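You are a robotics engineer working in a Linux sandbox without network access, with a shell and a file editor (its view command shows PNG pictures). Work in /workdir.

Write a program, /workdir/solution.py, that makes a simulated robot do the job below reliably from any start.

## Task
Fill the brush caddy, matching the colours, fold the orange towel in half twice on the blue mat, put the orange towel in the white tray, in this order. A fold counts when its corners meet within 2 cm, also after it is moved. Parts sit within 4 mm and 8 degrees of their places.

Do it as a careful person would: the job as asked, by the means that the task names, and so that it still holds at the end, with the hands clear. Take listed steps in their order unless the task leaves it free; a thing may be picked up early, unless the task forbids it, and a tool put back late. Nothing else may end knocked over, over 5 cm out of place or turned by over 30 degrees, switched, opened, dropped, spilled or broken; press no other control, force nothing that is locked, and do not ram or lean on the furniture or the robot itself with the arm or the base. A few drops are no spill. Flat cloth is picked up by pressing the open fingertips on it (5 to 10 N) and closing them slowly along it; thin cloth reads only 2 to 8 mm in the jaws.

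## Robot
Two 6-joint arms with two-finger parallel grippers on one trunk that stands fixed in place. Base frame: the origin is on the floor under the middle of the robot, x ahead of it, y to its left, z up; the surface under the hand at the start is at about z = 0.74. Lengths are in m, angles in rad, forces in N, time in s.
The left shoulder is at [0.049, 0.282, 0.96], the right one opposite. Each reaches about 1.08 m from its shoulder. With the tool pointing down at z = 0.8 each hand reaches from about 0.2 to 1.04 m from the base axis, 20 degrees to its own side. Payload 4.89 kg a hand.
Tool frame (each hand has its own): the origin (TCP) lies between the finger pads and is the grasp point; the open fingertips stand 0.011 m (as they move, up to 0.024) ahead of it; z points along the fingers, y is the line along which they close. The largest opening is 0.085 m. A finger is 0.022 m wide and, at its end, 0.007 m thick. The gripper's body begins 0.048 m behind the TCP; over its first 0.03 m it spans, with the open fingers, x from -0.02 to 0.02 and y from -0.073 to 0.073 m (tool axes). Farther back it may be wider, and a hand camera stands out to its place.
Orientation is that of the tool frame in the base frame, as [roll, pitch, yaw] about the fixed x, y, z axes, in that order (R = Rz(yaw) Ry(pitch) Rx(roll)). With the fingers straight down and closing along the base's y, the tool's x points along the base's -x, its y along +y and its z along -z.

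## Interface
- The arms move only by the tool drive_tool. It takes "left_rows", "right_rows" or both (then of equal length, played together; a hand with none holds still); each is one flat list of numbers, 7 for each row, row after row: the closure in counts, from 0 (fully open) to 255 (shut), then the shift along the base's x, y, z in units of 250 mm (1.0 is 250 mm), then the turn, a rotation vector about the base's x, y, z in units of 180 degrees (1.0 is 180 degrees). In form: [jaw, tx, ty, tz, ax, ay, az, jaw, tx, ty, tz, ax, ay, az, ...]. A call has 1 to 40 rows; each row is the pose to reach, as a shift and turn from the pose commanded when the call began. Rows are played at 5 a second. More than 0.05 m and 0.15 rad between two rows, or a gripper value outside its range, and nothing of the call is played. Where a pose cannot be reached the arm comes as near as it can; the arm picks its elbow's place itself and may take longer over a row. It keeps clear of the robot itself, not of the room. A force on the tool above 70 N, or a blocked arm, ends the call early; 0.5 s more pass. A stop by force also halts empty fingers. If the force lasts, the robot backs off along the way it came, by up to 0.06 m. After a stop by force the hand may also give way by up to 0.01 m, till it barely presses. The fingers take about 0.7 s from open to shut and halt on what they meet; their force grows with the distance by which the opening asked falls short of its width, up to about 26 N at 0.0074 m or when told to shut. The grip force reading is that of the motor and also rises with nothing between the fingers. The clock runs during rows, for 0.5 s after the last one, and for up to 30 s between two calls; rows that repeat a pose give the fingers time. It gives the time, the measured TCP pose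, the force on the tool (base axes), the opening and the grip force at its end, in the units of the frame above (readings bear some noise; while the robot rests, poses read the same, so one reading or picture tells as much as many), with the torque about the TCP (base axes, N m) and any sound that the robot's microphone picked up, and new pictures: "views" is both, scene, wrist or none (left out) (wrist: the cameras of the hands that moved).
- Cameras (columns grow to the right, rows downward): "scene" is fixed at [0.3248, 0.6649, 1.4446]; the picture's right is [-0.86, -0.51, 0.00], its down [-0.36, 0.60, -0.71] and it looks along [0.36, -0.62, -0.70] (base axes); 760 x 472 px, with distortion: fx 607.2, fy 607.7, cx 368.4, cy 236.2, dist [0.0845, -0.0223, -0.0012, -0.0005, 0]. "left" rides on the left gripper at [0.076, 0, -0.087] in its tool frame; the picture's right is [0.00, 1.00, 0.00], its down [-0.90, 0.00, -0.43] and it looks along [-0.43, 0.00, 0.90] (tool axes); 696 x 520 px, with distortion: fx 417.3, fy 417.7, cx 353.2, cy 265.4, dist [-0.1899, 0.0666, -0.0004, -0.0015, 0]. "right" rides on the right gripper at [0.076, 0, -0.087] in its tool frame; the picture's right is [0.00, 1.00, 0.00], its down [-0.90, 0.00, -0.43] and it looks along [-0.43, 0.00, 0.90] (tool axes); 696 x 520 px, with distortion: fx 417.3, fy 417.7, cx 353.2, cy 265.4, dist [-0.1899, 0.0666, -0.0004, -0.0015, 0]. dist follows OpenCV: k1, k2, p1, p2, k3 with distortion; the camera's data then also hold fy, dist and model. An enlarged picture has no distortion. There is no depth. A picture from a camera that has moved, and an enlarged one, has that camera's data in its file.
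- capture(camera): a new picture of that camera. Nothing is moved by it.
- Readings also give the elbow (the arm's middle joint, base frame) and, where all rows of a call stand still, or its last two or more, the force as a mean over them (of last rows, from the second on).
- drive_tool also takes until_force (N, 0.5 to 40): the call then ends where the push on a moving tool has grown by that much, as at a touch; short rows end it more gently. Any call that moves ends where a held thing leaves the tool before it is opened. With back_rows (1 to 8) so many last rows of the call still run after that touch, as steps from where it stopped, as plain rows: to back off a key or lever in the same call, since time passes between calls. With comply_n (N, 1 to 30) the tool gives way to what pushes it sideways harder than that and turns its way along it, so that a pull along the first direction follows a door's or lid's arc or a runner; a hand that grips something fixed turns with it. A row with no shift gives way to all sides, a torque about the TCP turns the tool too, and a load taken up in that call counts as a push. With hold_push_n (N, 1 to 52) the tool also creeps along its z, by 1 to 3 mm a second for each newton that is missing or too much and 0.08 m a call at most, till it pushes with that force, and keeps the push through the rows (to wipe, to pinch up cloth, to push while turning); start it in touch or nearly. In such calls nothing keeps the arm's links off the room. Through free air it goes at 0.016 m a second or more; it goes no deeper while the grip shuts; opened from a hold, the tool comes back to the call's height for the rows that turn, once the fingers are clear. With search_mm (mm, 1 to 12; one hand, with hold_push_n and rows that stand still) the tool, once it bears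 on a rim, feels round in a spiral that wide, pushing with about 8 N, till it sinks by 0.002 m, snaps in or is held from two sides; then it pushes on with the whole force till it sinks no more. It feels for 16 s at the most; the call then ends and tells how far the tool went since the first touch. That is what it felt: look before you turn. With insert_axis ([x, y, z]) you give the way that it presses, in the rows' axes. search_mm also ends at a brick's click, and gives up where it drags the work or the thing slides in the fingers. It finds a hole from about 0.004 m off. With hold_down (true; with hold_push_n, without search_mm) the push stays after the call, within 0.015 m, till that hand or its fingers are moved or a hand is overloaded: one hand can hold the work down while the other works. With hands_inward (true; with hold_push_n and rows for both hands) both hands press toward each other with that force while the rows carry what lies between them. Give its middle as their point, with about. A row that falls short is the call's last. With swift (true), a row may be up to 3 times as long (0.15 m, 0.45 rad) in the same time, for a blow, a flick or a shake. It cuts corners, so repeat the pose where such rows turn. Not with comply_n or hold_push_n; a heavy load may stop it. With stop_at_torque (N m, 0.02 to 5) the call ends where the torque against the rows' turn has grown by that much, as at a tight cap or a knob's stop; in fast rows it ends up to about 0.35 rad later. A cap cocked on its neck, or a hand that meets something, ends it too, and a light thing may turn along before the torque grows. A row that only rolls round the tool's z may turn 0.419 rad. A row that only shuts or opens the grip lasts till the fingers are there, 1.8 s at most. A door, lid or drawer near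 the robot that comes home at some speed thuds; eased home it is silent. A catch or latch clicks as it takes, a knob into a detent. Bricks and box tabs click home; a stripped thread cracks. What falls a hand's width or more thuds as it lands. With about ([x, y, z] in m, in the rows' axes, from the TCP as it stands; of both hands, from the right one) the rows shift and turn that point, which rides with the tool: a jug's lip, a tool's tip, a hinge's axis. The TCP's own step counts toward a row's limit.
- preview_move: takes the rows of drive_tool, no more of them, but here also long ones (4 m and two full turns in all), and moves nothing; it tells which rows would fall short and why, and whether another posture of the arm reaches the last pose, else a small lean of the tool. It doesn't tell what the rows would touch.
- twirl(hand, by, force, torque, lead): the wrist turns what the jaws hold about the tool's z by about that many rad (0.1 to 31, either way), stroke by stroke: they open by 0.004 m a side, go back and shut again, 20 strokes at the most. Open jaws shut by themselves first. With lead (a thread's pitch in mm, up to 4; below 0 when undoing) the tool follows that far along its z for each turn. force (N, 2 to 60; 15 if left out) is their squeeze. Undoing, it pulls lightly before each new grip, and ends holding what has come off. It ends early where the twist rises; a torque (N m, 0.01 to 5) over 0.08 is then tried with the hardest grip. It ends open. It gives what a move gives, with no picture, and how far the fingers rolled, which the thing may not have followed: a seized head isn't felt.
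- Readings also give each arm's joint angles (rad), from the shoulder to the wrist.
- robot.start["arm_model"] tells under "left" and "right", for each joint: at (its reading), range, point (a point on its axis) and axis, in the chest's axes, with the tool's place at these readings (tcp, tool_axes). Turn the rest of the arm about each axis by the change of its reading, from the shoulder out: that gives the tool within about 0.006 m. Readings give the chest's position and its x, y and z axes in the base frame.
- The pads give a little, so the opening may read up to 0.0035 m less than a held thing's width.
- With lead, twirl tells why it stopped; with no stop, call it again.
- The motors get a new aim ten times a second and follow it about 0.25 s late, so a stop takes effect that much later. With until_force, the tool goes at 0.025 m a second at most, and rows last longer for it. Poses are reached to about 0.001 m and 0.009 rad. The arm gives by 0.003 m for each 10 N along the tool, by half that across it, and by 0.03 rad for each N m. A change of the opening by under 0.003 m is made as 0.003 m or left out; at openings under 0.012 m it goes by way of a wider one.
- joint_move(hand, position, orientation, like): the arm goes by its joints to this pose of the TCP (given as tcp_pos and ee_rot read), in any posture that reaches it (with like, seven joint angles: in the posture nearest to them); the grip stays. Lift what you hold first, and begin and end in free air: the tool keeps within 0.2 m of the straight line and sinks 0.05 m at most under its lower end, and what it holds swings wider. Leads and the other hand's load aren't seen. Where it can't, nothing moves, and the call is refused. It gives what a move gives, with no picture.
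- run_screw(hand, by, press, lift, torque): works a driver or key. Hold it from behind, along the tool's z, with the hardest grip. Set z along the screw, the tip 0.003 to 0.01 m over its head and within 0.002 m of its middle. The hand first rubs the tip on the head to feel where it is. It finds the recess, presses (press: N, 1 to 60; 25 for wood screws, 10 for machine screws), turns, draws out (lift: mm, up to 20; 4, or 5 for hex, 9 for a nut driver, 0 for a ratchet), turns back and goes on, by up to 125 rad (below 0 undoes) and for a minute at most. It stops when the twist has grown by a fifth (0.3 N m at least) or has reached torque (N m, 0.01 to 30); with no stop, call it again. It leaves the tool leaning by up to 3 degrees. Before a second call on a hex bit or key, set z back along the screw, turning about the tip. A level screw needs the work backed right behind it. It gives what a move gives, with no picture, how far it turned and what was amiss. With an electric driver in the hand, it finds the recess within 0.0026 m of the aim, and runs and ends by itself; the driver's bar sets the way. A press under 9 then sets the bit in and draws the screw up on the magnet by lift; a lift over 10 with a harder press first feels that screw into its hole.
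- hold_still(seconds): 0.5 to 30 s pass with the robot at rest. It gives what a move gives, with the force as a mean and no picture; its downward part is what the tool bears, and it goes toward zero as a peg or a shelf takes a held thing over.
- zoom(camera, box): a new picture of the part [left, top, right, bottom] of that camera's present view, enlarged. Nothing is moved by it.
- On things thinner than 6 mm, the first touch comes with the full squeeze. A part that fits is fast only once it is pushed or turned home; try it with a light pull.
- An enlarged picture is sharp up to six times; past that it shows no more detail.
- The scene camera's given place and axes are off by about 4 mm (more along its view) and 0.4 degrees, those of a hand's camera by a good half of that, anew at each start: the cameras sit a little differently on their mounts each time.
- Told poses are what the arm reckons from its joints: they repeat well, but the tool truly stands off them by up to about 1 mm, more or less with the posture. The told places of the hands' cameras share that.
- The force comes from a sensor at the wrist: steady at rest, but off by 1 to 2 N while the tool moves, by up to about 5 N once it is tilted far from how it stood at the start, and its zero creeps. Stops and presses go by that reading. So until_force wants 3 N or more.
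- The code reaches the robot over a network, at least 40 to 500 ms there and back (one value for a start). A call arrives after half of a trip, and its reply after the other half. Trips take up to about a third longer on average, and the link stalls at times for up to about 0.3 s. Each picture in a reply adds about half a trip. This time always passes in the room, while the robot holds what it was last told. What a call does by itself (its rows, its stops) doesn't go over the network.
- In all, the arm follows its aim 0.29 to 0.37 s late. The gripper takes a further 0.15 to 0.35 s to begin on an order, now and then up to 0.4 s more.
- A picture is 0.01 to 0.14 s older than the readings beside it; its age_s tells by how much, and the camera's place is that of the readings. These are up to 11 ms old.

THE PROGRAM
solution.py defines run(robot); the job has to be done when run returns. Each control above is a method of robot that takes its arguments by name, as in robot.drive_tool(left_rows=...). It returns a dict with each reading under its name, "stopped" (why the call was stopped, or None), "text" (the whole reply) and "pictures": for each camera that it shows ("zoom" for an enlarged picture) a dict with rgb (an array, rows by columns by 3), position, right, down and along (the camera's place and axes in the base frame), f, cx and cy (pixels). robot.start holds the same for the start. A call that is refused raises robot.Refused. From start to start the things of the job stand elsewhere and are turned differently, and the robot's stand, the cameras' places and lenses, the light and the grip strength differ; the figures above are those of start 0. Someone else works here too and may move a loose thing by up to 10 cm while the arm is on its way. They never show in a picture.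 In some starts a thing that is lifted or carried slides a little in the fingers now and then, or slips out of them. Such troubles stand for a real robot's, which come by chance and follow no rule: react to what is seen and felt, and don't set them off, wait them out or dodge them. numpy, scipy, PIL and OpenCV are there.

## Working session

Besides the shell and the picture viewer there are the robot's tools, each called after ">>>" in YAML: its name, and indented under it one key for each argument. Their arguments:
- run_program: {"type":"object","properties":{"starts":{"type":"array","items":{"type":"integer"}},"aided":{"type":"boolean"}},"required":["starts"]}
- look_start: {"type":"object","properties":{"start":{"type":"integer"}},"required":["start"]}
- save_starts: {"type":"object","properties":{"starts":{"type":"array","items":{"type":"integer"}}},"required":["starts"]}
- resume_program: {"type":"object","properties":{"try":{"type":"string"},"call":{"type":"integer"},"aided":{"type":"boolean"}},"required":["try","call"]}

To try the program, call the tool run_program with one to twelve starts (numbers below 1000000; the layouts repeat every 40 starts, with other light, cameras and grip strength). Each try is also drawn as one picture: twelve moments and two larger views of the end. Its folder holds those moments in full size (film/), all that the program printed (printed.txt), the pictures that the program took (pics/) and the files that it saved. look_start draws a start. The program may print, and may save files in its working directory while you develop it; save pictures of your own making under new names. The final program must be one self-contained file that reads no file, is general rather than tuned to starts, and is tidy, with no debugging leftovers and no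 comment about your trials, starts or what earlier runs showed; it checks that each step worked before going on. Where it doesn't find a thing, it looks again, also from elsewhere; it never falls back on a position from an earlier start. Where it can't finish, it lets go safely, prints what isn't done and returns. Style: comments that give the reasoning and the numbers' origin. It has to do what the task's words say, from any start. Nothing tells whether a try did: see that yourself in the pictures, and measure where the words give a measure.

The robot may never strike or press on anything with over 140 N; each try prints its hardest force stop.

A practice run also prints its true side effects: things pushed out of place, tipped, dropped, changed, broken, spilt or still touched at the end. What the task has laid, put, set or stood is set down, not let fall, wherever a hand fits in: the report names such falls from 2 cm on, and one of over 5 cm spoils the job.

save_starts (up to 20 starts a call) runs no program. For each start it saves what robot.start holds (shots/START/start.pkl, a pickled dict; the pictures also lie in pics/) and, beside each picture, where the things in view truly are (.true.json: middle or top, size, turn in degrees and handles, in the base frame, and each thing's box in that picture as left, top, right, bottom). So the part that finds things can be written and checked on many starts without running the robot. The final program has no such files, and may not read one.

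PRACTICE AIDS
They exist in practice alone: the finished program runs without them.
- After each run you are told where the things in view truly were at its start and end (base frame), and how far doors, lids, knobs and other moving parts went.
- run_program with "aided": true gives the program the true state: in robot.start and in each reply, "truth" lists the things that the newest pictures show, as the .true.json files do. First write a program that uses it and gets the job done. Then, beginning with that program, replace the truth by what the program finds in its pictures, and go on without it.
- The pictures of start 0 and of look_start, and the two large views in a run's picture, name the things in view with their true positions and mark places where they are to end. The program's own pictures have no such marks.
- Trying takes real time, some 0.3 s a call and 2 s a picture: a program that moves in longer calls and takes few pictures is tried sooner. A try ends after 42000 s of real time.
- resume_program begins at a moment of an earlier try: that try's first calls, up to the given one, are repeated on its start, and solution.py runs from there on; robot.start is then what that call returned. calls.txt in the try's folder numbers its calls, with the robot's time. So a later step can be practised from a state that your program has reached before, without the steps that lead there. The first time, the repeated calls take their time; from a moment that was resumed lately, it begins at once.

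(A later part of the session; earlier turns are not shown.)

```bash
cd /workdir && cat src/e_towelvision.py src/f_towel.py
```

```text
# ---------------------------------------------------------------- seeing the towel and the tray

SIDE = 0.31     # of the square towel, measured lying flat
PLY = 0.006     # one layer of it lies this high


class Outline:
    """The towel's rim as seen from above at height z: points 1 mm apart, anticlockwise."""

    def __init__(self, view, centre, z=TABLE + 0.005, half=0.3):
        self.view, self.z = view, z
        grid = Grid(centre, half, 0.001)
        places = at_height(grid.xy, z)
        # Red over blue, in logarithms, is about 1.2 on the towel, 0 on grey and -0.8 on the mat.
        warm = view.sample((view.log[..., 0] - view.log[..., 2]) * view.free, places)
        mask = cv2.morphologyEx(np.uint8(warm > 0.45), cv2.MORPH_OPEN, np.ones((3, 3)))
        rims = cv2.findContours(mask, cv2.RETR_EXTERNAL, cv2.CHAIN_APPROX_NONE)[0]
        rim = max(rims, key=cv2.contourArea, default=None)
        if rim is None or cv2.contourArea(rim) * grid.step ** 2 < 0.002:
            raise Failed("the towel is not in sight")
        self.area = cv2.contourArea(rim) * grid.step ** 2
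        xy = ndimage.gaussian_filter1d(grid.xy[rim[:, 0, 1], rim[:, 0, 0]], 1, 0, mode="wrap")
        if np.sum(left_of(xy) * np.roll(xy, -1, 0)) < 0:
            xy = xy[::-1]
        way = np.cumsum(distance(xy, np.roll(xy, 1, 0)))
        self.xy = np.stack([np.interp(np.arange(way[0], way[-1], 0.001), way, part)
                            for part in xy.T], -1)
        # Where a finger or the picture's border cuts it, the rim is not the towel's own.
        around = self.xy[:, None] + 0.004 * heading(np.arange(6) * np.pi / 3)
        self.seen = view.sample(view.free, at_height(around, z)).min(1) > 0.5
        self.seen &= np.abs(self.xy - centre[:2]).max(1) < half - 0.003
        self.middle = (self.xy.min(0) + self.xy.max(0)) / 2

    def corners(self):
        """The places where the rim turns by about a right angle."""
        def on(steps):
            return np.roll(self.xy, -steps, 0)

        back, forth = unit(on(-15) - on(-4)), unit(on(15) - on(4))
        angle = np.arctan2(np.sum(left_of(forth) * back, 1), np.sum(forth * back, 1))
        sharp = np.sum((on(-8) + on(8) - 2 * self.xy) * unit(back + forth), 1)
        sharp *= np.abs(angle - np.pi / 2) < 0.6
        peaks = (sharp == ndimage.maximum_filter1d(sharp, 21, mode="wrap")) & (sharp > 0.004)
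        whole = ndimage.minimum_filter1d(self.seen, 25, mode="wrap")
        return [Corner(self, index) for index in np.nonzero(peaks & whole)[0]]


class Corner:
    """A corner of an outline. Its legs lead along the rim: clockwise, then anticlockwise."""

    def __init__(self, outline, index):
        self.index = index
        points, self.legs, self.lengths = [], [], []
        for way in (-1, 1):
            rim = outline.xy.take(index + way * np.arange(4, 80), 0, mode="wrap")
            count = 12
            for _ in range(3):      # a line through the rim, as far as the rim keeps to it
                middle = rim[:min(count, 36)].mean(0)
                leg = unit(rim[min(count, 36) // 2:min(count, 36)].mean(0) - middle)
                off = np.abs((rim - middle) @ left_of(leg)) > 0.002
                count = max(np.argmax(np.append(off, True)), 8)
            points.append(middle)
            self.legs.append(leg)
            self.lengths.append(0.001 * (count + 4))
        back, forth = self.legs
        square = max(left_of(forth) @ back, 0.3)
        self.xy = points[0] + back * ((points[1] - points[0]) @ left_of(forth)) / square
        # A crease may look like a corner too. A true one is square and has a hem along both legs.
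        self.hem = min(hem_step(outline, self.xy, leg, way * left_of(leg), length)
                       for leg, way, length in zip(self.legs, (-1, 1), self.lengths))
        self.score = (ramp(abs(back @ forth), 0.5, 0.25) * ramp(self.hem, 0.01, 0.12)
                      * ramp(max(self.lengths), 0.024, 0.036))


def hem_step(outline, corner, leg, inward, length):
    """How plainly a hem runs along this leg: about 0.2 if one does, 0.03 at most if not.

    The hem is darker and redder than the cloth and ends sharply some 6 mm in, whereas the
    shading of a fold fades gradually.
    """
    places = (corner + np.linspace(0.011, np.clip(length - 0.003, 0.014, 0.03), 8)[:, None, None] * leg
              + 0.001 * np.arange(14)[:, None] * inward)
    tone = outline.view.sample(outline.view.log, at_height(places, outline.z)).mean(0) @ [-1, 2, 0]
    return max(tone[mm + 2] - tone[mm - 2] - abs(tone[mm + 6] - tone[mm + 2])
               - max(tone[mm - 2] - tone[mm - 4], 0) for mm in range(4, 8))


def corner_near(outline, xy, within):
    """The likeliest corner within this distance of where one is expected."""
    near = [corner for corner in outline.corners() if distance(corner.xy, xy) < within]
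    if not near:
        raise Failed("a corner of the towel is not where it should be")
    return max(near, key=lambda corner: corner.score - 0.5 * distance(corner.xy, xy) / within)
# ---------------------------------------------------------------- folding the towel

SIGN = {"left": 1, "right": -1}
SHUT_TIP = tip_ahead(0)
PINCH = 0.05        # opening from which a pleat is gathered
AHEAD = np.array([1.0, 0.0])


def turned(v, angle):
    return np.cos(angle) * v + np.sin(angle) * left_of(v)


class Pinch:
    """A pleat taken at the towel's rim: one fingertip on the mat 5 mm outside `xy`, the other on
    the cloth, closing along `inward`. The tool leans a little so that both bear."""

    def __init__(self, xy, inward, yaw, plies=1):
        self.inward, self.plies = inward, plies
        self.pose = Pose(at_height(xy + inward * (PINCH / 2 - 0.005), TABLE + 0.003 * plies),
                         yaw, 0.05 * plies * inward, tip_ahead(PINCH))

    @staticmethod
    def at_corner(hand, corner):
        """Along the diagonal, or nearer the longer leg if little of the other one lies free."""
        # The inner pad comes down 45 mm from the corner and reaches 12 mm to each side.
        angle = np.arcsin(np.clip((min(corner.lengths) - 0.012) / 0.045, 0.14, np.sqrt(0.5)))
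        long = int(np.argmax(corner.lengths))
        inward = unit(np.cos(angle) * corner.legs[long] + np.sin(angle) * corner.legs[1 - long])
        side = SIGN[hand] * np.pi / 2
        pinch = Pinch(corner.xy, inward, wrap(bearing(inward) + side, side / 2))
        # The turn after which the edge that is held points to the other hand.
        pinch.turn = wrap(-side - bearing(corner.legs[hand == "left"]))
        return pinch


class TowelJob:
    """Spreads the towel, folds it twice and lays it in the tray."""

    def __init__(self, rig, mat, caddy):
        self.rig, self.mat, self.caddy = rig, mat, caddy
        self.middle = mat
        # The work is done right of the mat's middle, as the caddy may stand on its left rim.
        self.line = mat[1] - 0.045

    # ------------------------------------------------------------ looking

    def facing(self, hand, xy, far, yaw=0.0):
        """The pose that shows this place from `far`, from as straight above as the arm can."""
        # The middle of what the fingers leave free of the picture is 0.27 rad off the tool's z.
        sight = np.array([0.076 - far * np.sin(0.27), 0, far * np.cos(0.27) - 0.087])
        for more in np.arange(0, 1.0, 0.05):
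            lean = -0.27 * heading(yaw) + more * self.rig.outward(hand, xy)
            pose = Pose(at_height(xy, TABLE) - Pose(UP, yaw, lean).rot @ sight, yaw, lean)
            # A shelf hangs over the far side of the table, from 0.25 m beyond the mat's middle.
            if (self.rig.spare_reach(hand, pose) > 0.012
                    and pose.point(-0.242)[0] < self.mat[0] + 0.16):
                break
        return pose

    def outline(self, hand, centre, z=TABLE + 0.005):
        view = self.rig.view(hand)
        view.hide(self.caddy.hull(), 2)     # its wood is nearly the towel's colour
        return Outline(view, centre, z)

    def look(self, hand, xy, far, yaw=0.0, opening=OPEN):
        self.rig.look(hand, self.facing(hand, xy, far, yaw), opening=opening)
        return self.outline(hand, xy)

    def park(self, hand):
        spot = [self.mat[0] - 0.2, self.line + SIGN[hand] * 0.3, 1.05]
        return self.rig.reaching(hand, spot, 0.0, (0, 0.15 * SIGN[hand]))

    def survey(self, far):
        """The whole outline of the towel, with the left hand out of the picture."""
        self.rig.go("left", self.park("left"), opening=OPEN)
        for _ in range(4):
            outline = self.look("right", self.middle, far)
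            moved, self.middle = distance(outline.middle, self.middle), outline.middle
            if outline.seen.all() and moved < 0.06:
                break
            far = min(far + 0.05, 0.5)
        return outline

    # ------------------------------------------------------------ handling cloth

    def holding(self, hand):
        """Shut on nothing the jaws read 0; each ply between them adds about 2 mm."""
        return not self.rig.asked[hand] and self.rig.opening(hand) > 0.0015

    def check_holding(self, *hands):
        for hand in hands:
            if not self.holding(hand):
                raise Failed(f"the towel is not in the {hand} hand")

    def pinch(self, pinches, push=7):
        rig = self.rig
        rig.move({hand: [(pinch.pose.shifted(z * UP), PINCH) for z in (0.08, 0.025)]
                  for hand, pinch in pinches.items()}, rest=1)
        rig.move({hand: [(pinch.pose.shifted(0.002 * UP), None)] for hand, pinch in pinches.items()},
                 speed=0.02, until_force=6)
        rig.move({hand: [(None, None)] for hand in pinches}, least=3, hold_push_n=push)
        # Sliding inward while they shut, the fingers take the cloth well up between the pads.
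        rig.move({hand: [(rig.pose(hand).shifted(at_height(0.012 * pinch.inward, 0)), 0.0)]
                  for hand, pinch in pinches.items()}, least=6, rest=1, hold_push_n=push)
        rig.move({hand: [(rig.pose(hand).shifted(0.02 * UP), None)] for hand in pinches}, speed=0.1)
        self.check_holding(*pinches)

    def both(self, x, z, half, yaws):
        """A leg for each hand: fingertips at x and z, `half` to either side of the line."""
        return {hand: (self.rig.reaching(hand, [x, self.line + SIGN[hand] * half, z], yaws[hand],
                                         ahead=SHUT_TIP), None) for hand in HANDS}

    def together(self, *legs, **options):
        return self.rig.move({hand: [leg[hand] for leg in legs] for hand in HANDS}, **options)

    def smooth_out(self, inward, plies):
        """Open while stroking outward just over the cloth, so that the pleat comes undone."""
        paths = {}
        for hand in inward:
            here = self.rig.pose(hand)
            way = [at_height(here.point(SHUT_TIP)[:2] - out * inward[hand],
                             TABLE + plies * PLY + 0.003 + rise)
                   for out, rise in ((PINCH / 2, 0), (0.07, 0), (0.07, 0.05))]
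            paths[hand] = [(Pose(tips, here.yaw, here.lean, tip_ahead(PINCH)), PINCH) for tips in way]
        self.rig.move(paths, speed=0.06)
        self.rig.move({hand: [(self.rig.pose(hand).shifted(0.08 * UP), None)] for hand in inward})

    # ------------------------------------------------------------ spreading

    def room(self, hand, pinch):
        """The least of the gap between hand and caddy and of the arm's spare reach."""
        points = pinch.pose.pos + hand_points(PINCH) @ pinch.pose.rot.T
        return min(self.caddy.gap(points[points[:, 2] < FILLED_TOP + 0.005, :2]).min(),
                   self.rig.spare_reach(hand, pinch.pose.shifted(0.08 * UP)))

    def choose_pair(self, corners):
        """Two corners that follow each other on the rim, for the left and the right hand."""
        trials = [(-np.inf, None)]
        for pair in zip(corners, corners[1:] + corners[:1]):
            apart = distance(pair[0].xy, pair[1].xy)
            pinches = [Pinch.at_corner(hand, corner) for hand, corner in zip(HANDS, pair)]
            turn = max(abs(pinch.turn) for pinch in pinches)
            # One of them has to lie well open, to be still free when the other has been lifted.
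            if (0.1 < apart < SIDE + 0.02 and turn < 1.9
                    and max(min(corner.lengths) for corner in pair) > 0.033
                    and min(map(self.room, HANDS, pinches)) > 0.008):
                free = sum(min(*corner.lengths, 0.05) for corner in pair)
                trials.append((pair[0].score * pair[1].score + 20 * free - 0.2 * turn, pair))
        return max(trials, key=lambda trial: trial[0])[1]

    def aim(self, hand, corner, within=0.025):
        """Look at the corner again from close by, just before it is taken."""
        yaw = Pinch.at_corner(hand, corner).pose.yaw
        for _ in range(2):
            seen = corner_near(self.look(hand, corner.xy, 0.25, yaw), corner.xy, within)
            moved, corner, within = distance(seen.xy, corner.xy), seen, 0.025
            if moved < 0.03:
                break
        return Pinch.at_corner(hand, corner)

    def spread(self, pair):
        """Let the towel hang from two neighbouring corners and draw it flat onto the mat."""
        rig, x = self.rig, self.mat[0]
        corners = dict(zip(HANDS, pair))
        # The more covered corner is taken first, as lifting the other one might bury it.
        first, second = sorted(HANDS, key=lambda hand: min(*corners[hand].lengths, 0.04))
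        rig.go(second, self.park(second))
        pinches = {first: self.aim(first, corners[first])}
        self.pinch(pinches)
        between = corners[first].xy - corners[second].xy
        aside = at_height(corners[second].xy + unit(between) * np.clip(
            np.linalg.norm(between) - 0.03, 0.22, 0.25), TABLE + 0.09)
        rig.go(first, rig.reaching(first, aside, pinches[first].pose.yaw, ahead=SHUT_TIP), speed=0.1)
        pinches[second] = self.aim(second, corners[second], within=0.07)
        self.pinch({second: pinches[second]})
        yaws = {hand: pinch.pose.yaw + pinch.turn for hand, pinch in pinches.items()}
        self.together(self.both(x - 0.05, 0.95, 0.12, yaws), self.both(x - 0.02, 1.1, 0.12, yaws),
                      speed=0.15, rest=2)
        self.together(self.both(x - 0.02, 1.1, SIDE / 2 - 0.008, yaws), speed=0.015, until_force=3)
        self.check_holding(*HANDS)
        half = distance(*(rig.pose(hand).point(SHUT_TIP) for hand in HANDS)) / 2 - 0.003
        self.together(self.both(x + 0.1, 1.1, half, yaws), speed=0.15, rest=3)
        self.together(*(self.both(x + ahead, z, half, yaws) for ahead, z in (
            (0.1, 1.045), (-0.12, 0.785), (-0.17, TABLE + 0.01))), speed=0.12)
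        self.smooth_out({hand: turned(pinch.inward, pinch.turn)
                         for hand, pinch in pinches.items()}, 1)
        self.middle = np.array([x - 0.05, self.line])

    def loosen(self, corners):
        """Let the towel hang from one corner and draw it out, to bring other corners to light."""
        rig, x = self.rig, self.mat[0]
        hand, corner = max(
            ((hand, corner) for corner in corners for hand in HANDS
             if self.room(hand, Pinch.at_corner(hand, corner)) > 0.008),
            key=lambda choice: choice[1].score + 10 * min(*choice[1].lengths, 0.05)
            + 0.1 * (choice[0] == "right"))
        rig.move({each: [(self.park(each), None)] for each in HANDS if each != hand})
        pinch = self.aim(hand, corner)
        self.pinch({hand: pinch})
        yaw = SIGN[hand] * np.pi / 2
        rig.go(hand, rig.pose(hand).shifted(0.15 * UP), speed=0.15)
        way = [rig.reaching(hand, [x + ahead, self.line, z], yaw, ahead=SHUT_TIP) for ahead, z in (
            (0.0, 1.19), (0.12, 1.19), (0.12, 1.13), (-0.14, 0.8), (-0.17, TABLE + 0.01))]
        rig.go(hand, *way[:2], speed=0.15, rest=3)
        rig.go(hand, *way[2:], speed=0.12)
        self.smooth_out({hand: AHEAD}, 1)
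        self.middle = np.array([x, self.line])

    def lay_flat(self):
        """Spread the towel till it lies flat. Gives its corners."""
        for _ in range(8):
            outline = self.survey(0.47)
            if outline.area < 0.6 * SIDE ** 2:
                outline = self.survey(0.38)
            corners = [corner for corner in outline.corners() if corner.score > 0.2]
            sides = [distance(a.xy, b.xy) for a, b in zip(corners, corners[1:] + corners[:1])]
            if (len(corners) == 4 and np.abs(np.subtract(sides, SIDE)).max() < 0.02
                    and outline.area > 0.92 * SIDE ** 2):
                return corners
            pair = self.choose_pair(corners)
            if pair:
                self.spread(pair)
            else:
                self.loosen(corners)
        raise Failed("the towel doesn't come to lie flat")
```

```bash
cd /workdir && cat src/d_caddy.py; cat dev/hooks.py dev/tail1.py dev/tail3.py dev/off.py dev/s9.py dev/s14.py
```

```text
# ---------------------------------------------------------------- filling the caddy

HOLE_FLOOR = TABLE + 0.008      # felt with a part
PAD = 0.012     # the middle of the pads' hold lies this far ahead of the TCP
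# A foot carried this high clears a seated bottle, also after sliding 25 mm in the fingers.
CARRY = HOLE_FLOOR + 0.1 + 0.027
NEAR = CADDY_TOP + 0.04     # from here down a foot goes by feel
# A lying part is gripped with the tool pitched by this much toward its foot. A quarter turn
# later it stands, with the tool pitched about as much the other way.
LYING_PITCH = -0.85


def hand_points(opening):
    """Points all over the fingers, the gripper's body and the camera, in tool axes."""
    boxes = finger_boxes(opening) + [((-0.02, 0, -0.08), (0.02, 0.073, -0.048)),
                                     ((-0.04, 0, -0.2), (0.04, 0.04, -0.08)),
                                     ((0.05, 0, -0.11), (0.1, 0.03, -0.075))]
    points = np.concatenate([
        list(itertools.product(*(np.linspace(a, b, min(2 + int((b - a) / 0.006), 8))
                                 for a, b in zip(low, high)))) for low, high in boxes])
    return np.concatenate([points, points * [1, -1, 1]])


class CaddyJob:
    """The left hand puts each part into the hole of its colour."""

    hand = "left"

    def __init__(self, rig, mat):
        self.rig, self.mat = rig, mat
        self.caddy = None
        self.loose = {}     # part -> foot and axis, for those on the table
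        self.seated = set()
        self.tried = set()
        self.surveys = 0

    def run(self):
        for _ in range(12):
            try:
                self.survey()
                # Standing parts first, as they may be in the way of a fallen one; and the low
                # brushes before the bottles, so that the hand seldom works beside a bottle.
                for part in sorted(self.loose, key=lambda part: (
                        self.loose[part][1][2] < 0.5, part in self.tried, PARTS.index(part))):
                    self.put_in(part)
            except Failed as trouble:
                print(f"{trouble}; looking again")
                self.let_go()
            if len(self.seated) == len(PARTS):
                return
        raise Failed("not in the caddy: "
                     + ", ".join(part.name for part in PARTS if part not in self.seated))

    # ------------------------------------------------------------ looking

    def above(self, xy, z, yaw=0.0, lean=(0.0, 0.0)):
        return self.rig.reaching(self.hand, at_height(xy, z), yaw, lean)

    def survey(self):
        """Find the caddy and the parts, left of the mat, from three places high up."""
        # Each new survey stands a little elsewhere, to see what was hidden from the last.
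        middle = self.mat + [0, 0.33] + 0.06 * heading(2.4 * self.surveys) * min(self.surveys, 1)
        self.surveys += 1
        stands = [((-0.15, -0.2), 0.5, -0.1), ((-0.15, 0.22), -0.5, -0.1), ((0.04, 0), 0, -0.25)]
        views = [self.rig.look(self.hand, self.above(middle + off, 1.1, yaw, back * heading(yaw)),
                               opening=OPEN) for off, yaw, back in stands]
        self.inspect_caddy(max((find_caddy(view, middle, 0.33) for view in views),
                               key=lambda found: found[1])[0])
        self.loose = {}
        for part in self.tried - self.seated:       # it may have slipped into its hole
            if self.shows_in_hole(views, part):
                self.seated.add(part)
        # The area searched begins at the table's near edge, just before the mat's.
        area = self.mat + [0.1, 0.3], 0.345
        # Black comes last: shadows and bristles are dark too, so all that is known is left out.
        for part in sorted(set(PARTS) - self.seated, key=lambda part: part.colour == "black"):
            if part.colour == "black":
                self.hide_known(views, block=True)
            found = [find_part(views, part, Grid(*area, 0.004), self.caddy)]
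            if part in self.tried or (found[0][2] < 0.5 and self.surveys > 1):
                found.append(find_part(views, part, Grid(*area, 0.007), self.caddy, LEVEL_AXES))
            foot, axis, score = max(found, key=lambda trial: trial[2])
            if score > 0.25:
                self.loose[part] = foot, axis

    def inspect_caddy(self, rough):
        """Fit the caddy from close by and, the first time, read the colours of its rings."""
        colours = self.caddy and self.caddy.colours
        for yaw in (0.0, -0.8, 0.8):
            view = self.rig.look(self.hand, self.above(rough.xy, CARRY + 0.06, yaw))
            caddy, fit = fit_caddy(view, Caddy(rough.xy, rough.yaw, colours))
            if fit < 0.35:
                caddy, _ = find_caddy(view, rough.xy, 0.12)
                caddy, fit = fit_caddy(view, Caddy(caddy.xy, caddy.yaw, colours))
            caddy.colours = colours or read_ring_colours(view, caddy)
            if fit >= 0.35 and caddy.colours:
                self.caddy = caddy
                return
        raise Failed("the caddy and its coloured rings were not seen")

    def seat(self, part):
        return at_height(self.caddy.hole(part.colour), HOLE_FLOOR)

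    def shows_in_hole(self, views, part):
        # In the caddy the black handle mirrors the wood, so only its darkness tells. The limits
        # lie halfway between the scores of an empty hole and of a filled one.
        colour, least = ("dark", 0.4) if part.colour == "black" else (part.colour, 0.25)
        maps = [view.colour(colour) * view.free for view in views]
        return joint_score(views, maps, part, self.seat(part), lowest=CADDY_TOP - HOLE_FLOOR) > least

    def known(self, but=None):
        """Each part whose place is known, with its foot and axis."""
        places = {**self.loose, **{part: (self.seat(part), UP) for part in self.seated}}
        return [(part, *place) for part, place in places.items() if part is not but]

    def hide_known(self, views, but=None, block=False):
        for view in views:
            if block:
                view.hide(self.caddy.hull(CADDY_TOP))
            for part, foot, axis in self.known(but):
                view.hide(part.hull(foot, axis), 1)

    def locate(self, part, yaw):
        """Find a loose part exactly, from two sides, ending over it at about this yaw."""
        foot, axis = self.loose[part]
        middle = foot + part.body / 2 * axis
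        aside = -1.2 if yaw > bearing(self.rig.outward(self.hand, middle)) else 1.2
        views = [self.rig.look(self.hand, self.above(middle, CARRY + 0.025, turn),
                               opening=self.wide(part)) for turn in (yaw + aside, yaw)]
        grid = Grid(middle, 0.04, 0.0025)
        foot, axis, score = max((find_part(views, part, grid, self.caddy, axes)
                                 for axes in ([UP], LEVEL_AXES)), key=lambda trial: trial[2])
        if axis[2]:
            foot = fit_standing(views, part, foot)
        else:
            foot, axis = fit_lying(views, part, foot, axis)
        # Someone may have moved it between the two pictures, so the last must show it by itself.
        last, shown = part_score(views[-1], views[-1].colour(part.colour), part, foot, axis)
        if score < 0.3 or (shown > 0.5 and last < 0.15):
            raise Failed(f"the {part.name} is not where it was seen before")
        self.loose[part] = foot, axis
        return foot, axis

    def follow_caddy(self, view):
        """Fit the caddy anew, as it may have been moved. Gives how far it was off."""
        caddy, fit = fit_caddy(view, self.caddy)
        if fit < 0.35:
            caddy, _ = find_caddy(view, self.caddy.xy, 0.12)
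            caddy, fit = fit_caddy(view, Caddy(caddy.xy, caddy.yaw, self.caddy.colours))
        if fit < 0.35:
            raise Failed("the caddy is not where it was")
        off = distance(caddy.place(HOLES[:, :2]), self.caddy.place(HOLES[:, :2])).max()
        self.caddy = caddy
        return off

    # ------------------------------------------------------------ planning

    @staticmethod
    def wide(part):
        return 2 * part.radius + 0.02

    @staticmethod
    def holding(point, yaw, pitch):
        """The pads' hold at this point. The jaws' line is level, so a part that is taken upright
        is upright again wherever the tool has the same pitch about that line."""
        return Pose(point, yaw, pitch * heading(yaw), PAD)

    def lifted(self, pose, z):
        """The same hold at height z, leaning more if the reach needs it."""
        return self.rig.reaching(self.hand, at_height(pose.point(PAD), z), pose.yaw, pose.lean, PAD)

    def room(self, pose, points, part):
        """The least gap between the hand, coming straight down to this pose, and other things."""
        points = pose.pos + points @ pose.rot.T
        gaps = [0.02, *self.caddy.gap(points[points[:, 2] < CADDY_TOP + 0.002, :2])]
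        for other, foot, axis in self.known(but=part):
            if axis[2]:
                discs = [(foot, other.radius, foot[2] + other.body + 0.003),
                         (foot, TOP_RADIUS, foot[2] + other.height)]
            else:
                discs = [(foot + along * axis, other.radius, foot[2] + other.radius)
                         for along in np.linspace(0.005, other.height - 0.005, 5)]
            for centre, radius, top in discs:
                gaps.extend(distance(points[points[:, 2] < top + 0.002], centre) - radius - 0.001)
        return min(gaps)

    def within_reach(self, pose):
        """Can the hand be here and 7 cm higher, with its wrist well inside its range?"""
        outward = bearing(self.rig.outward(self.hand, pose.pos))
        return (self.rig.spare_reach(self.hand, pose.shifted(0.07 * UP)) > 0.008
                and distance(pose.point(-0.242), self.rig.axis[self.hand]) > 0.22
                and abs(pose.yaw - outward) < 2.2)

    def best_hold(self, part, foot, pitch):
        """Of the holds on an upright part, the one with most room; and that room."""
        outward = bearing(self.rig.outward(self.hand, foot))
        points = hand_points(self.wide(part))
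        trials = [(-1.0, -1.0, None)]
        for turn in np.arange(-1.6, 1.61, 0.1):
            pose = self.holding(foot + part.grip * UP, outward + turn, pitch)
            if self.within_reach(pose):
                room = self.room(pose, points, part)
                trials.append((room - 0.003 * abs(turn), room, pose))
        _, room, pose = max(trials, key=lambda trial: trial[0])
        return pose, room

    def plan(self, part):
        """How to hold a standing part: with the least pitch that reaches both it and its hole."""
        trials = []
        for pitch in np.arange(0, 0.51, 0.05):
            pose, room = self.best_hold(part, self.loose[part][0], pitch)
            room = min(room, self.best_hold(part, self.seat(part), pitch)[1], 0.004)
            trials.append((room - 0.004 * pitch, pose, pitch))
            if room == 0.004:
                break
        room, pose, pitch = max(trials, key=lambda trial: trial[0])
        if room < -0.008:
            raise Failed(f"the hand can't get at the {part.name} or its hole")
        return pose, pitch

    def righting(self, part, middle, yaw):
        """The two holds that stand up a part lying here toward `yaw`; None if there is no room."""
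        taken = self.holding(at_height(middle, TABLE + part.radius + 0.004), yaw, LYING_PITCH)
        stood = self.holding(at_height(middle, TABLE + part.body / 2), yaw, LYING_PITCH + np.pi / 2)
        points = hand_points(self.wide(part))
        if all(self.within_reach(pose) and self.room(pose, points, part) > 0.012
               for pose in (taken, stood)):
            return taken, stood
        return None

    def free_spots(self, part, near):
        """Places on the table left of the mat that are well clear of all things, nearest first."""
        xy = Grid(self.mat + [0, 0.38], 0.18, 0.03).xy.reshape(-1, 2)
        clear = (self.caddy.gap(xy) > 0.07) & (distance(xy, self.rig.axis[self.hand]) < 0.75)
        for _, foot, _ in self.known(but=part):
            clear &= distance(xy, foot) > 0.09
        return sorted(xy[clear], key=lambda spot: distance(spot, near))

    # ------------------------------------------------------------ moving

    def put_in(self, part):
        self.tried.add(part)
        foot, axis = self.loose[part]
        yaw = self.plan(part)[0].yaw if axis[2] else bearing(self.rig.outward(self.hand, foot))
        if not self.locate(part, yaw)[1][2]:
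            self.stand_up(part)
            if not self.locate(part, self.plan(part)[0].yaw)[1][2]:
                raise Failed(f"the {part.name} fell over again")
        hold, pitch = self.plan(part)
        self.take(part, hold)
        try:
            self.insert(part, pitch)
        except Failed:
            if self.holds(part):
                self.put_aside(part, pitch)
            raise
        # It was felt to go down where the hole was seen; so it is in, if the caddy has stayed put.
        view = self.rig.look(self.hand, self.above(self.seat(part), CARRY + 0.04,
                                                   self.rig.pose(self.hand).yaw))
        view.hide(part.hull(self.seat(part)))
        self.hide_known([view])
        if self.follow_caddy(view) > 0.008:
            raise Failed(f"the caddy has moved while the {part.name} was put in")
        self.seated.add(part)

    def holds(self, part):
        # The pads give by up to 3.5 mm, and a brush's collar is 2.5 mm wider than its handle.
        opening = self.rig.opening(self.hand)
        return not self.rig.asked[self.hand] and 0.018 < opening < 2 * part.radius + 0.006

    def check_held(self, part):
        if not self.holds(part):
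            raise Failed(f"the {part.name} is not between the jaws")

    def take(self, part, hold, lift=CARRY):
        """Come down on the part by feel, grip it and lift its foot to `lift`."""
        rig, hand = self.rig, self.hand
        over = self.lifted(hold, CARRY + 0.01)
        rig.go(hand, over, hold.shifted(0.06 * UP), opening=self.wide(part), rest=1)
        if rig.go(hand, hold, speed=0.025, until_force=6):
            raise Failed(f"the fingers met something on the way down to the {part.name}")
        rig.go(hand, opening=0.0, rest=1)
        self.check_held(part)
        del self.loose[part]
        rig.go(hand, hold.shifted(0.06 * UP), self.lifted(hold, lift + part.grip), speed=0.15)
        self.check_held(part)

    def lower(self, hold, above=0.035, speed=0.02):
        """Bring the hold down by feel till the part stands on something. Gives how far above
        `hold` that was; a part that has slid in the fingers stands early."""
        rig, hand = self.rig, self.hand
        rig.go(hand, hold.shifted(above * UP), speed=0.15, rest=1)
        rig.go(hand, hold.shifted(-0.006 * UP), speed=speed, until_force=5)
        return rig.pose(hand).pos[2] - hold.pos[2]

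    def insert(self, part, pitch):
        rig, hand = self.rig, self.hand
        # Look from the carrying height, then from just over the hole, till the caddy stays put.
        height, depth = CARRY, CADDY_TOP - HOLE_FLOOR
        for _ in range(6):
            hold, _ = self.best_hold(part, self.seat(part), pitch)
            if hold is None:
                raise Failed(f"the hole for the {part.name} is out of reach")
            view = rig.look(hand, self.lifted(hold, height + part.grip))
            self.check_held(part)
            held = view.tool.point(PAD)
            view.hide(np.concatenate([part.hull(held - (part.grip + slid) * UP)
                                      for slid in (0, 0.02)]), 3)
            self.hide_known([view])
            if self.follow_caddy(view) > 0.008:
                rig.go(hand, self.lifted(view.tool, CARRY + part.grip))
                height = CARRY
            elif height == CARRY:
                height = NEAR
            else:
                break
        else:
            raise Failed("the caddy keeps moving")
        hold = self.holding(self.seat(part) + part.grip * UP, hold.yaw, pitch)
        short = self.lower(hold, NEAR - HOLE_FLOOR - 0.005, speed=0.015)
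        self.check_held(part)
        if short > depth - 0.006:       # on the rim: the hole has little over 1 mm of play
            rig.go(hand, least=2, hold_push_n=9, search_mm=5, insert_axis=[0, 0, -1])
            short = rig.pose(hand).pos[2] - hold.pos[2]
            print("searched", round(short, 4), end=" ")
        print("short", round(short, 4), end="; ")
        if short > depth - 0.003:
            raise Failed(f"the {part.name} doesn't go into its hole")
        self.let_go()

    def put_aside(self, part, pitch):
        """Stand the held part on a free spot of the table."""
        here = self.rig.pose(self.hand)
        self.rig.go(self.hand, self.lifted(here, CARRY + part.grip), speed=0.15)
        for spot in self.free_spots(part, here.pos):
            hold, room = self.best_hold(part, at_height(spot, TABLE), pitch)
            if room > 0.01:
                self.rig.go(self.hand, self.lifted(hold, CARRY + part.grip))
                self.lower(hold, above=0.06)
                return

    def stand_up(self, part):
        """Stand a fallen part on its foot, after laying it elsewhere if it has no room here."""
        rig, hand = self.rig, self.hand
        for _ in range(3):
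            foot, axis = self.loose[part]
            middle = foot + part.body / 2 * axis
            outward = bearing(rig.outward(hand, middle))
            holds = self.righting(part, middle, wrap(bearing(axis), outward))
            if holds:
                break
            self.lay_elsewhere(part, middle, wrap(bearing(axis), outward), outward)
            if self.locate(part, rig.pose(hand).yaw)[1][2]:
                return
        else:
            raise Failed(f"there is no room to stand the {part.name} up")
        taken, stood = holds
        self.take(part, taken, lift=TABLE + 0.03)
        rig.go(hand, stood.shifted(0.05 * UP), turn=0.5)
        self.check_held(part)
        self.lower(stood, above=0.025, speed=0.012)
        self.loose[part] = at_height(middle, TABLE), UP
        self.let_go()

    def lay_elsewhere(self, part, middle, toward, outward):
        """Take a lying part from above and lay it crosswise on a free spot."""
        rig, hand = self.rig, self.hand
        yaw = outward + wrap(2 * (toward - outward)) / 2     # either end may be ahead
        points = hand_points(self.wide(part))
        # With the fingertips 3 mm over the table the pads reach below the part's middle.
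        middle = at_height(middle, TABLE + 0.016)
        holds = [self.holding(middle + along * at_height(heading(toward), 0), yaw, pitch)
                 for pitch in (0, 0.2, -0.2, 0.4, -0.4) for along in (0, 0.015, -0.015, 0.028)]
        hold = max(holds, key=lambda pose: min(self.room(pose, points, part), 0.005)
                   - (not self.within_reach(pose)))
        for spot, side in itertools.product(self.free_spots(part, middle), (1, -1)):
            ahead = bearing(rig.outward(hand, spot))
            turned = yaw + wrap(ahead + side * np.pi / 2 - toward)
            if abs(turned - ahead) < 1.7 and self.righting(part, spot, ahead + side * np.pi / 2):
                break
        else:
            raise Failed(f"there is no free spot for the {part.name}")
        self.take(part, hold)
        laid = self.holding(at_height(spot, hold.point(PAD)[2]), turned, hold.lean @ heading(yaw))
        rig.go(hand, self.lifted(laid, CARRY + part.grip))
        self.check_held(part)
        self.lower(laid, above=0.025, speed=0.012)
        axis = at_height(heading(ahead + side * np.pi / 2), 0)
        self.loose[part] = at_height(spot, TABLE + part.radius) - part.body / 2 * axis, axis
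        self.let_go()

    def let_go(self):
        """Open by a little and rise straight up, clear of all parts."""
        rig, hand = self.rig, self.hand
        if not rig.asked[hand]:
            rig.go(hand, opening=rig.opening(hand) + 0.016, rest=1)
        pose = rig.pose(hand)
        if pose.point(PAD)[2] < CARRY:
            rig.go(hand, pose.shifted(0.04 * UP), self.lifted(pose, CARRY + 0.02), speed=0.15)




import pickle, traceback
np.set_printoptions(precision=3, suppress=True, linewidth=200)
LOG=[]; MOVES=[]
def _wrap():
    ov=Rig.view; om=Rig.move
    def tag(): return '/'.join(f.name for f in traceback.extract_stack()[-6:-2] if f.name not in ('run','_run_code','<module>','look','go','together','<dictcomp>','<listcomp>'))
    def view(s,h):
        v=ov(s,h); r=s.reading
        if h in (r.get('pictures') or {}):
            LOG.append((tag(),h,{k:(x if k!='pictures' else {h:x[h]}) for k,x in r.items() if k!='text'},s.cast[h],s.shift[h]))
        return v
    def move(s,paths,*a,**k):
        out=om(s,paths,*a,**k)
        MOVES.append((tag(),{h:p[-1][0] and p[-1][0].pos for h,p in paths.items()},{k:x for k,x in s.reading.items() if k not in('pictures',)}))
        return out
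    Rig.view=view; Rig.move=move
_wrap()
def truth_of(rig,name,r=None):
    tr=(r or rig.reading).get('truth') or []
    for t in (tr['things'] if isinstance(tr,dict) else tr):
        if t['name']==name.replace('brush','dauber brush') or t['name']==name: return t
def save():
    pickle.dump(LOG,open('log.pkl','wb')); pickle.dump(MOVES,open('moves.pkl','wb'))
def towel_job(robot):
    rig=Rig(robot); r=robot.capture(camera='scene')
    c=truth_of(rig,'brush caddy',r); mat=np.array(truth_of(rig,'blue mat',r)['top'][:2])
    return TowelJob(rig,mat,Caddy(c['centre'][:2],np.radians(c['yaw'])))
def own(rig): return np.array(truth_of(rig,'orange towel')['own_corners'])
import pickle
LOG=[]
def _wrap():
    ov=Rig.view
    def view(s,h):
        v=ov(s,h); r=s.reading
        if h in (r.get('pictures') or {}):
            import traceback; tag='/'.join(f.name for f in traceback.extract_stack()[-4:-1])
            LOG.append((tag,h,{k:(x if k!='pictures' else {h:x[h]}) for k,x in r.items() if k!='text'},s.cast[h],s.shift[h]))
        return v
    Rig.view=view
_wrap()
def truth_of(rig,name):
    tr=rig.reading.get('truth') or []
    for t in (tr['things'] if isinstance(tr,dict) else tr):
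        if t['name']==name.replace('brush','dauber brush') or t['name']==name: return t
_loc=CaddyJob.locate
def loc(s,part,yaw):
    foot,axis=_loc(s,part,yaw); t=truth_of(s.rig,part.name)
    if t: print(part.colour[0]+('' if axis[2] else '(lying)'),'%.1f'%(distance(foot+axis*part.height/2,t['centre'])*1000),end=' ')
    return foot,axis
CaddyJob.locate=loc
def run(robot):
    rig=Rig(robot)
    mat,sc=find_mat([rig.view(h) for h in HANDS],np.array([.62,-.2]),.35)
    v=rig.look('right',rig.reaching('right',[*(mat+[-.12,-.22]),1.1],0,(-.1,-.1)),opening=OPEN)
    mat2,sc2=find_mat([v],mat,.1)
    try: CaddyJob(rig,mat2).run()
    except Failed as e: print('FAILED',e)
    finally: pickle.dump(LOG,open('log.pkl','wb'))
_cp=TowelJob.choose_pair; N=[0]
def cp(s,corners):
    oc=own(s.rig); pair=_cp(s,corners); N[0]+=1
    nm=lambda c:'%d%s'%(distance(oc,c.xy).argmin(),'' if distance(oc,c.xy).min()<.012 else '?')
    if FORCE and N[0]==1: pair=None
    print('open',truth_of(s.rig,'orange towel')['lies_open'],[nm(c)+' %.1f'%c.score for c in corners],'->',pair and [nm(c) for c in pair])
    if N[0]>3: raise Failed('enough')
    return pair
TowelJob.choose_pair=cp
def run(robot):
    global FORCE
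    job=towel_job(robot); rig=job.rig; FORCE=job.mat[0]<.55
    try:
        C=job.lay_flat(); print('flat',truth_of(rig,'orange towel')['lies_open'])
    except Failed as e: print('FAILED',e)
    finally: save()
import sys,glob,pickle,json,time
sys.path.insert(0,'/workdir/dev')
from geo import truth,start
from mont import mont
import os
for f in sorted(glob.glob('/workdir/src/*.py')): exec(compile(open(f).read(),f,'exec'))
np.set_printoptions(precision=4,suppress=True,linewidth=200)
def mkview(reply,h,cast=None,shift=np.zeros(3)):
    p=reply['pictures'][h]
    tool=Pose.of(reply[h+'_tcp_pos'],Rotation.from_euler('xyz',reply[h+'_ee_rot']).as_matrix(),0)
    return View(p,tool,reply[h+'_grip_width'],white_balance(p['rgb']) if cast is None else cast,shift)
def bgr(v,g=1.): return (np.clip(v.rgb[...,::-1]/255,0,1)**g*255).astype(np.uint8).copy()
def calview(reply,h,cast=None):
    v=mkview(reply,h,cast); sh,sure=camera_shift(v); v=mkview(reply,h,cast,sh); v.sh=sh; v.sure=sure; return v
def tname(p): return p.name.replace('brush','dauber brush')
def load(run):
    out=[]
    for tag,h,r,cast,sh in pickle.load(open(f'/workdir/runs/{run}/log.pkl','rb')):
        v=mkview(r,h,cast,sh); v.tag=tag; v.hand=h; v.r=r
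        tr=r.get('truth') or []; v.T={t['name']:t for t in (tr['things'] if isinstance(tr,dict) else tr)}; out.append(v)
    return out
def shade(v,g=.8):
    im=bgr(v,g); im[v.free<.5]=im[v.free<.5]//2+np.array([40,0,40],np.uint8); return im
def top(v,c,half,res,z=TABLE+.005,g=.8):
    G=Grid(np.array(c),half,res); uv=v.project(at_height(G.xy,z)).astype('f4')
    return cv2.remap(bgr(v,g),uv[...,0],uv[...,1],cv2.INTER_CUBIC),G
def gpx(G,xy): return tuple(map(int,((np.array(xy[:2])-G.xy[0,0])/G.step)[::-1].round()))
def annot(v,c=None,half=.18,res=.001,cands=True):
    T=v.T.get('orange towel'); c=T['centre'] if c is None else c
    im,G=top(v,c,half,res)
    if T:
        for i,p in enumerate(T['own_corners']):
            p=np.array(p); q=v.origin+(p-v.origin)*(v.origin[2]-.745)/(v.origin[2]-p[2])
            cv2.putText(im,str(i),gpx(G,q),0,.5,(255,255,255)); cv2.circle(im,gpx(G,q),2,(255,255,255),-1)
    if cands:
        try:
            for k in Outline(v,np.array(c[:2])).corners():
                for l,n in zip(k.legs,k.lengths): cv2.line(im,gpx(G,k.xy),gpx(G,k.xy+l*n),(0,255,0) if k.score>.2 else (0,0,255),1)
                cv2.putText(im,'%.2f'%k.score,gpx(G,k.xy-unit(k.legs[0]+k.legs[1])*.02+[0,-.012]),0,.4,(0,255,255))
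        except Failed: pass
    return im
def moves(run): return pickle.load(open(f'/workdir/runs/{run}/moves.pkl','rb'))
exec(open('/workdir/dev/off.py').read())
ims=[];lab=[]
for run in sys.argv[1:]:
    V=[v for v in load(run) if v.tag.endswith('outline')]
    for v in V[-4:]: ims.append(annot(v,half=.22,res=.001)); lab.append(f'{run} {v.tag[-22:]} {v.hand}')
    for tag,goal,r in moves(run)[-6:]:
        h=list(goal)[0]; print(tag[-20:],h,goal[h],np.array(r[h+'_tcp_pos']),r[h+'_grip_width'],r[h+'_contact_force'],r['stopped'])
mont(ims,4,'view/a.png',.9,lab)
exec(open('/workdir/dev/off.py').read())
for run in sys.argv[1:]:
    print('==',run)
    for i,(tag,goal,r) in enumerate(moves(run)):
        for h,g in goal.items():
            if g is not None and np.linalg.norm(g-r[h+'_tcp_pos'])>.012 and not r['stopped']:
                t=r['text']; t=[l for l in t.split('\n') if ':' not in l[:24] and not l.startswith(('truth','{','['))]
                print(i,tag[-25:],h,g,np.array(r[h+'_tcp_pos']),np.array(r[h+'_joint angles']),' '.join(t)[:260])
```

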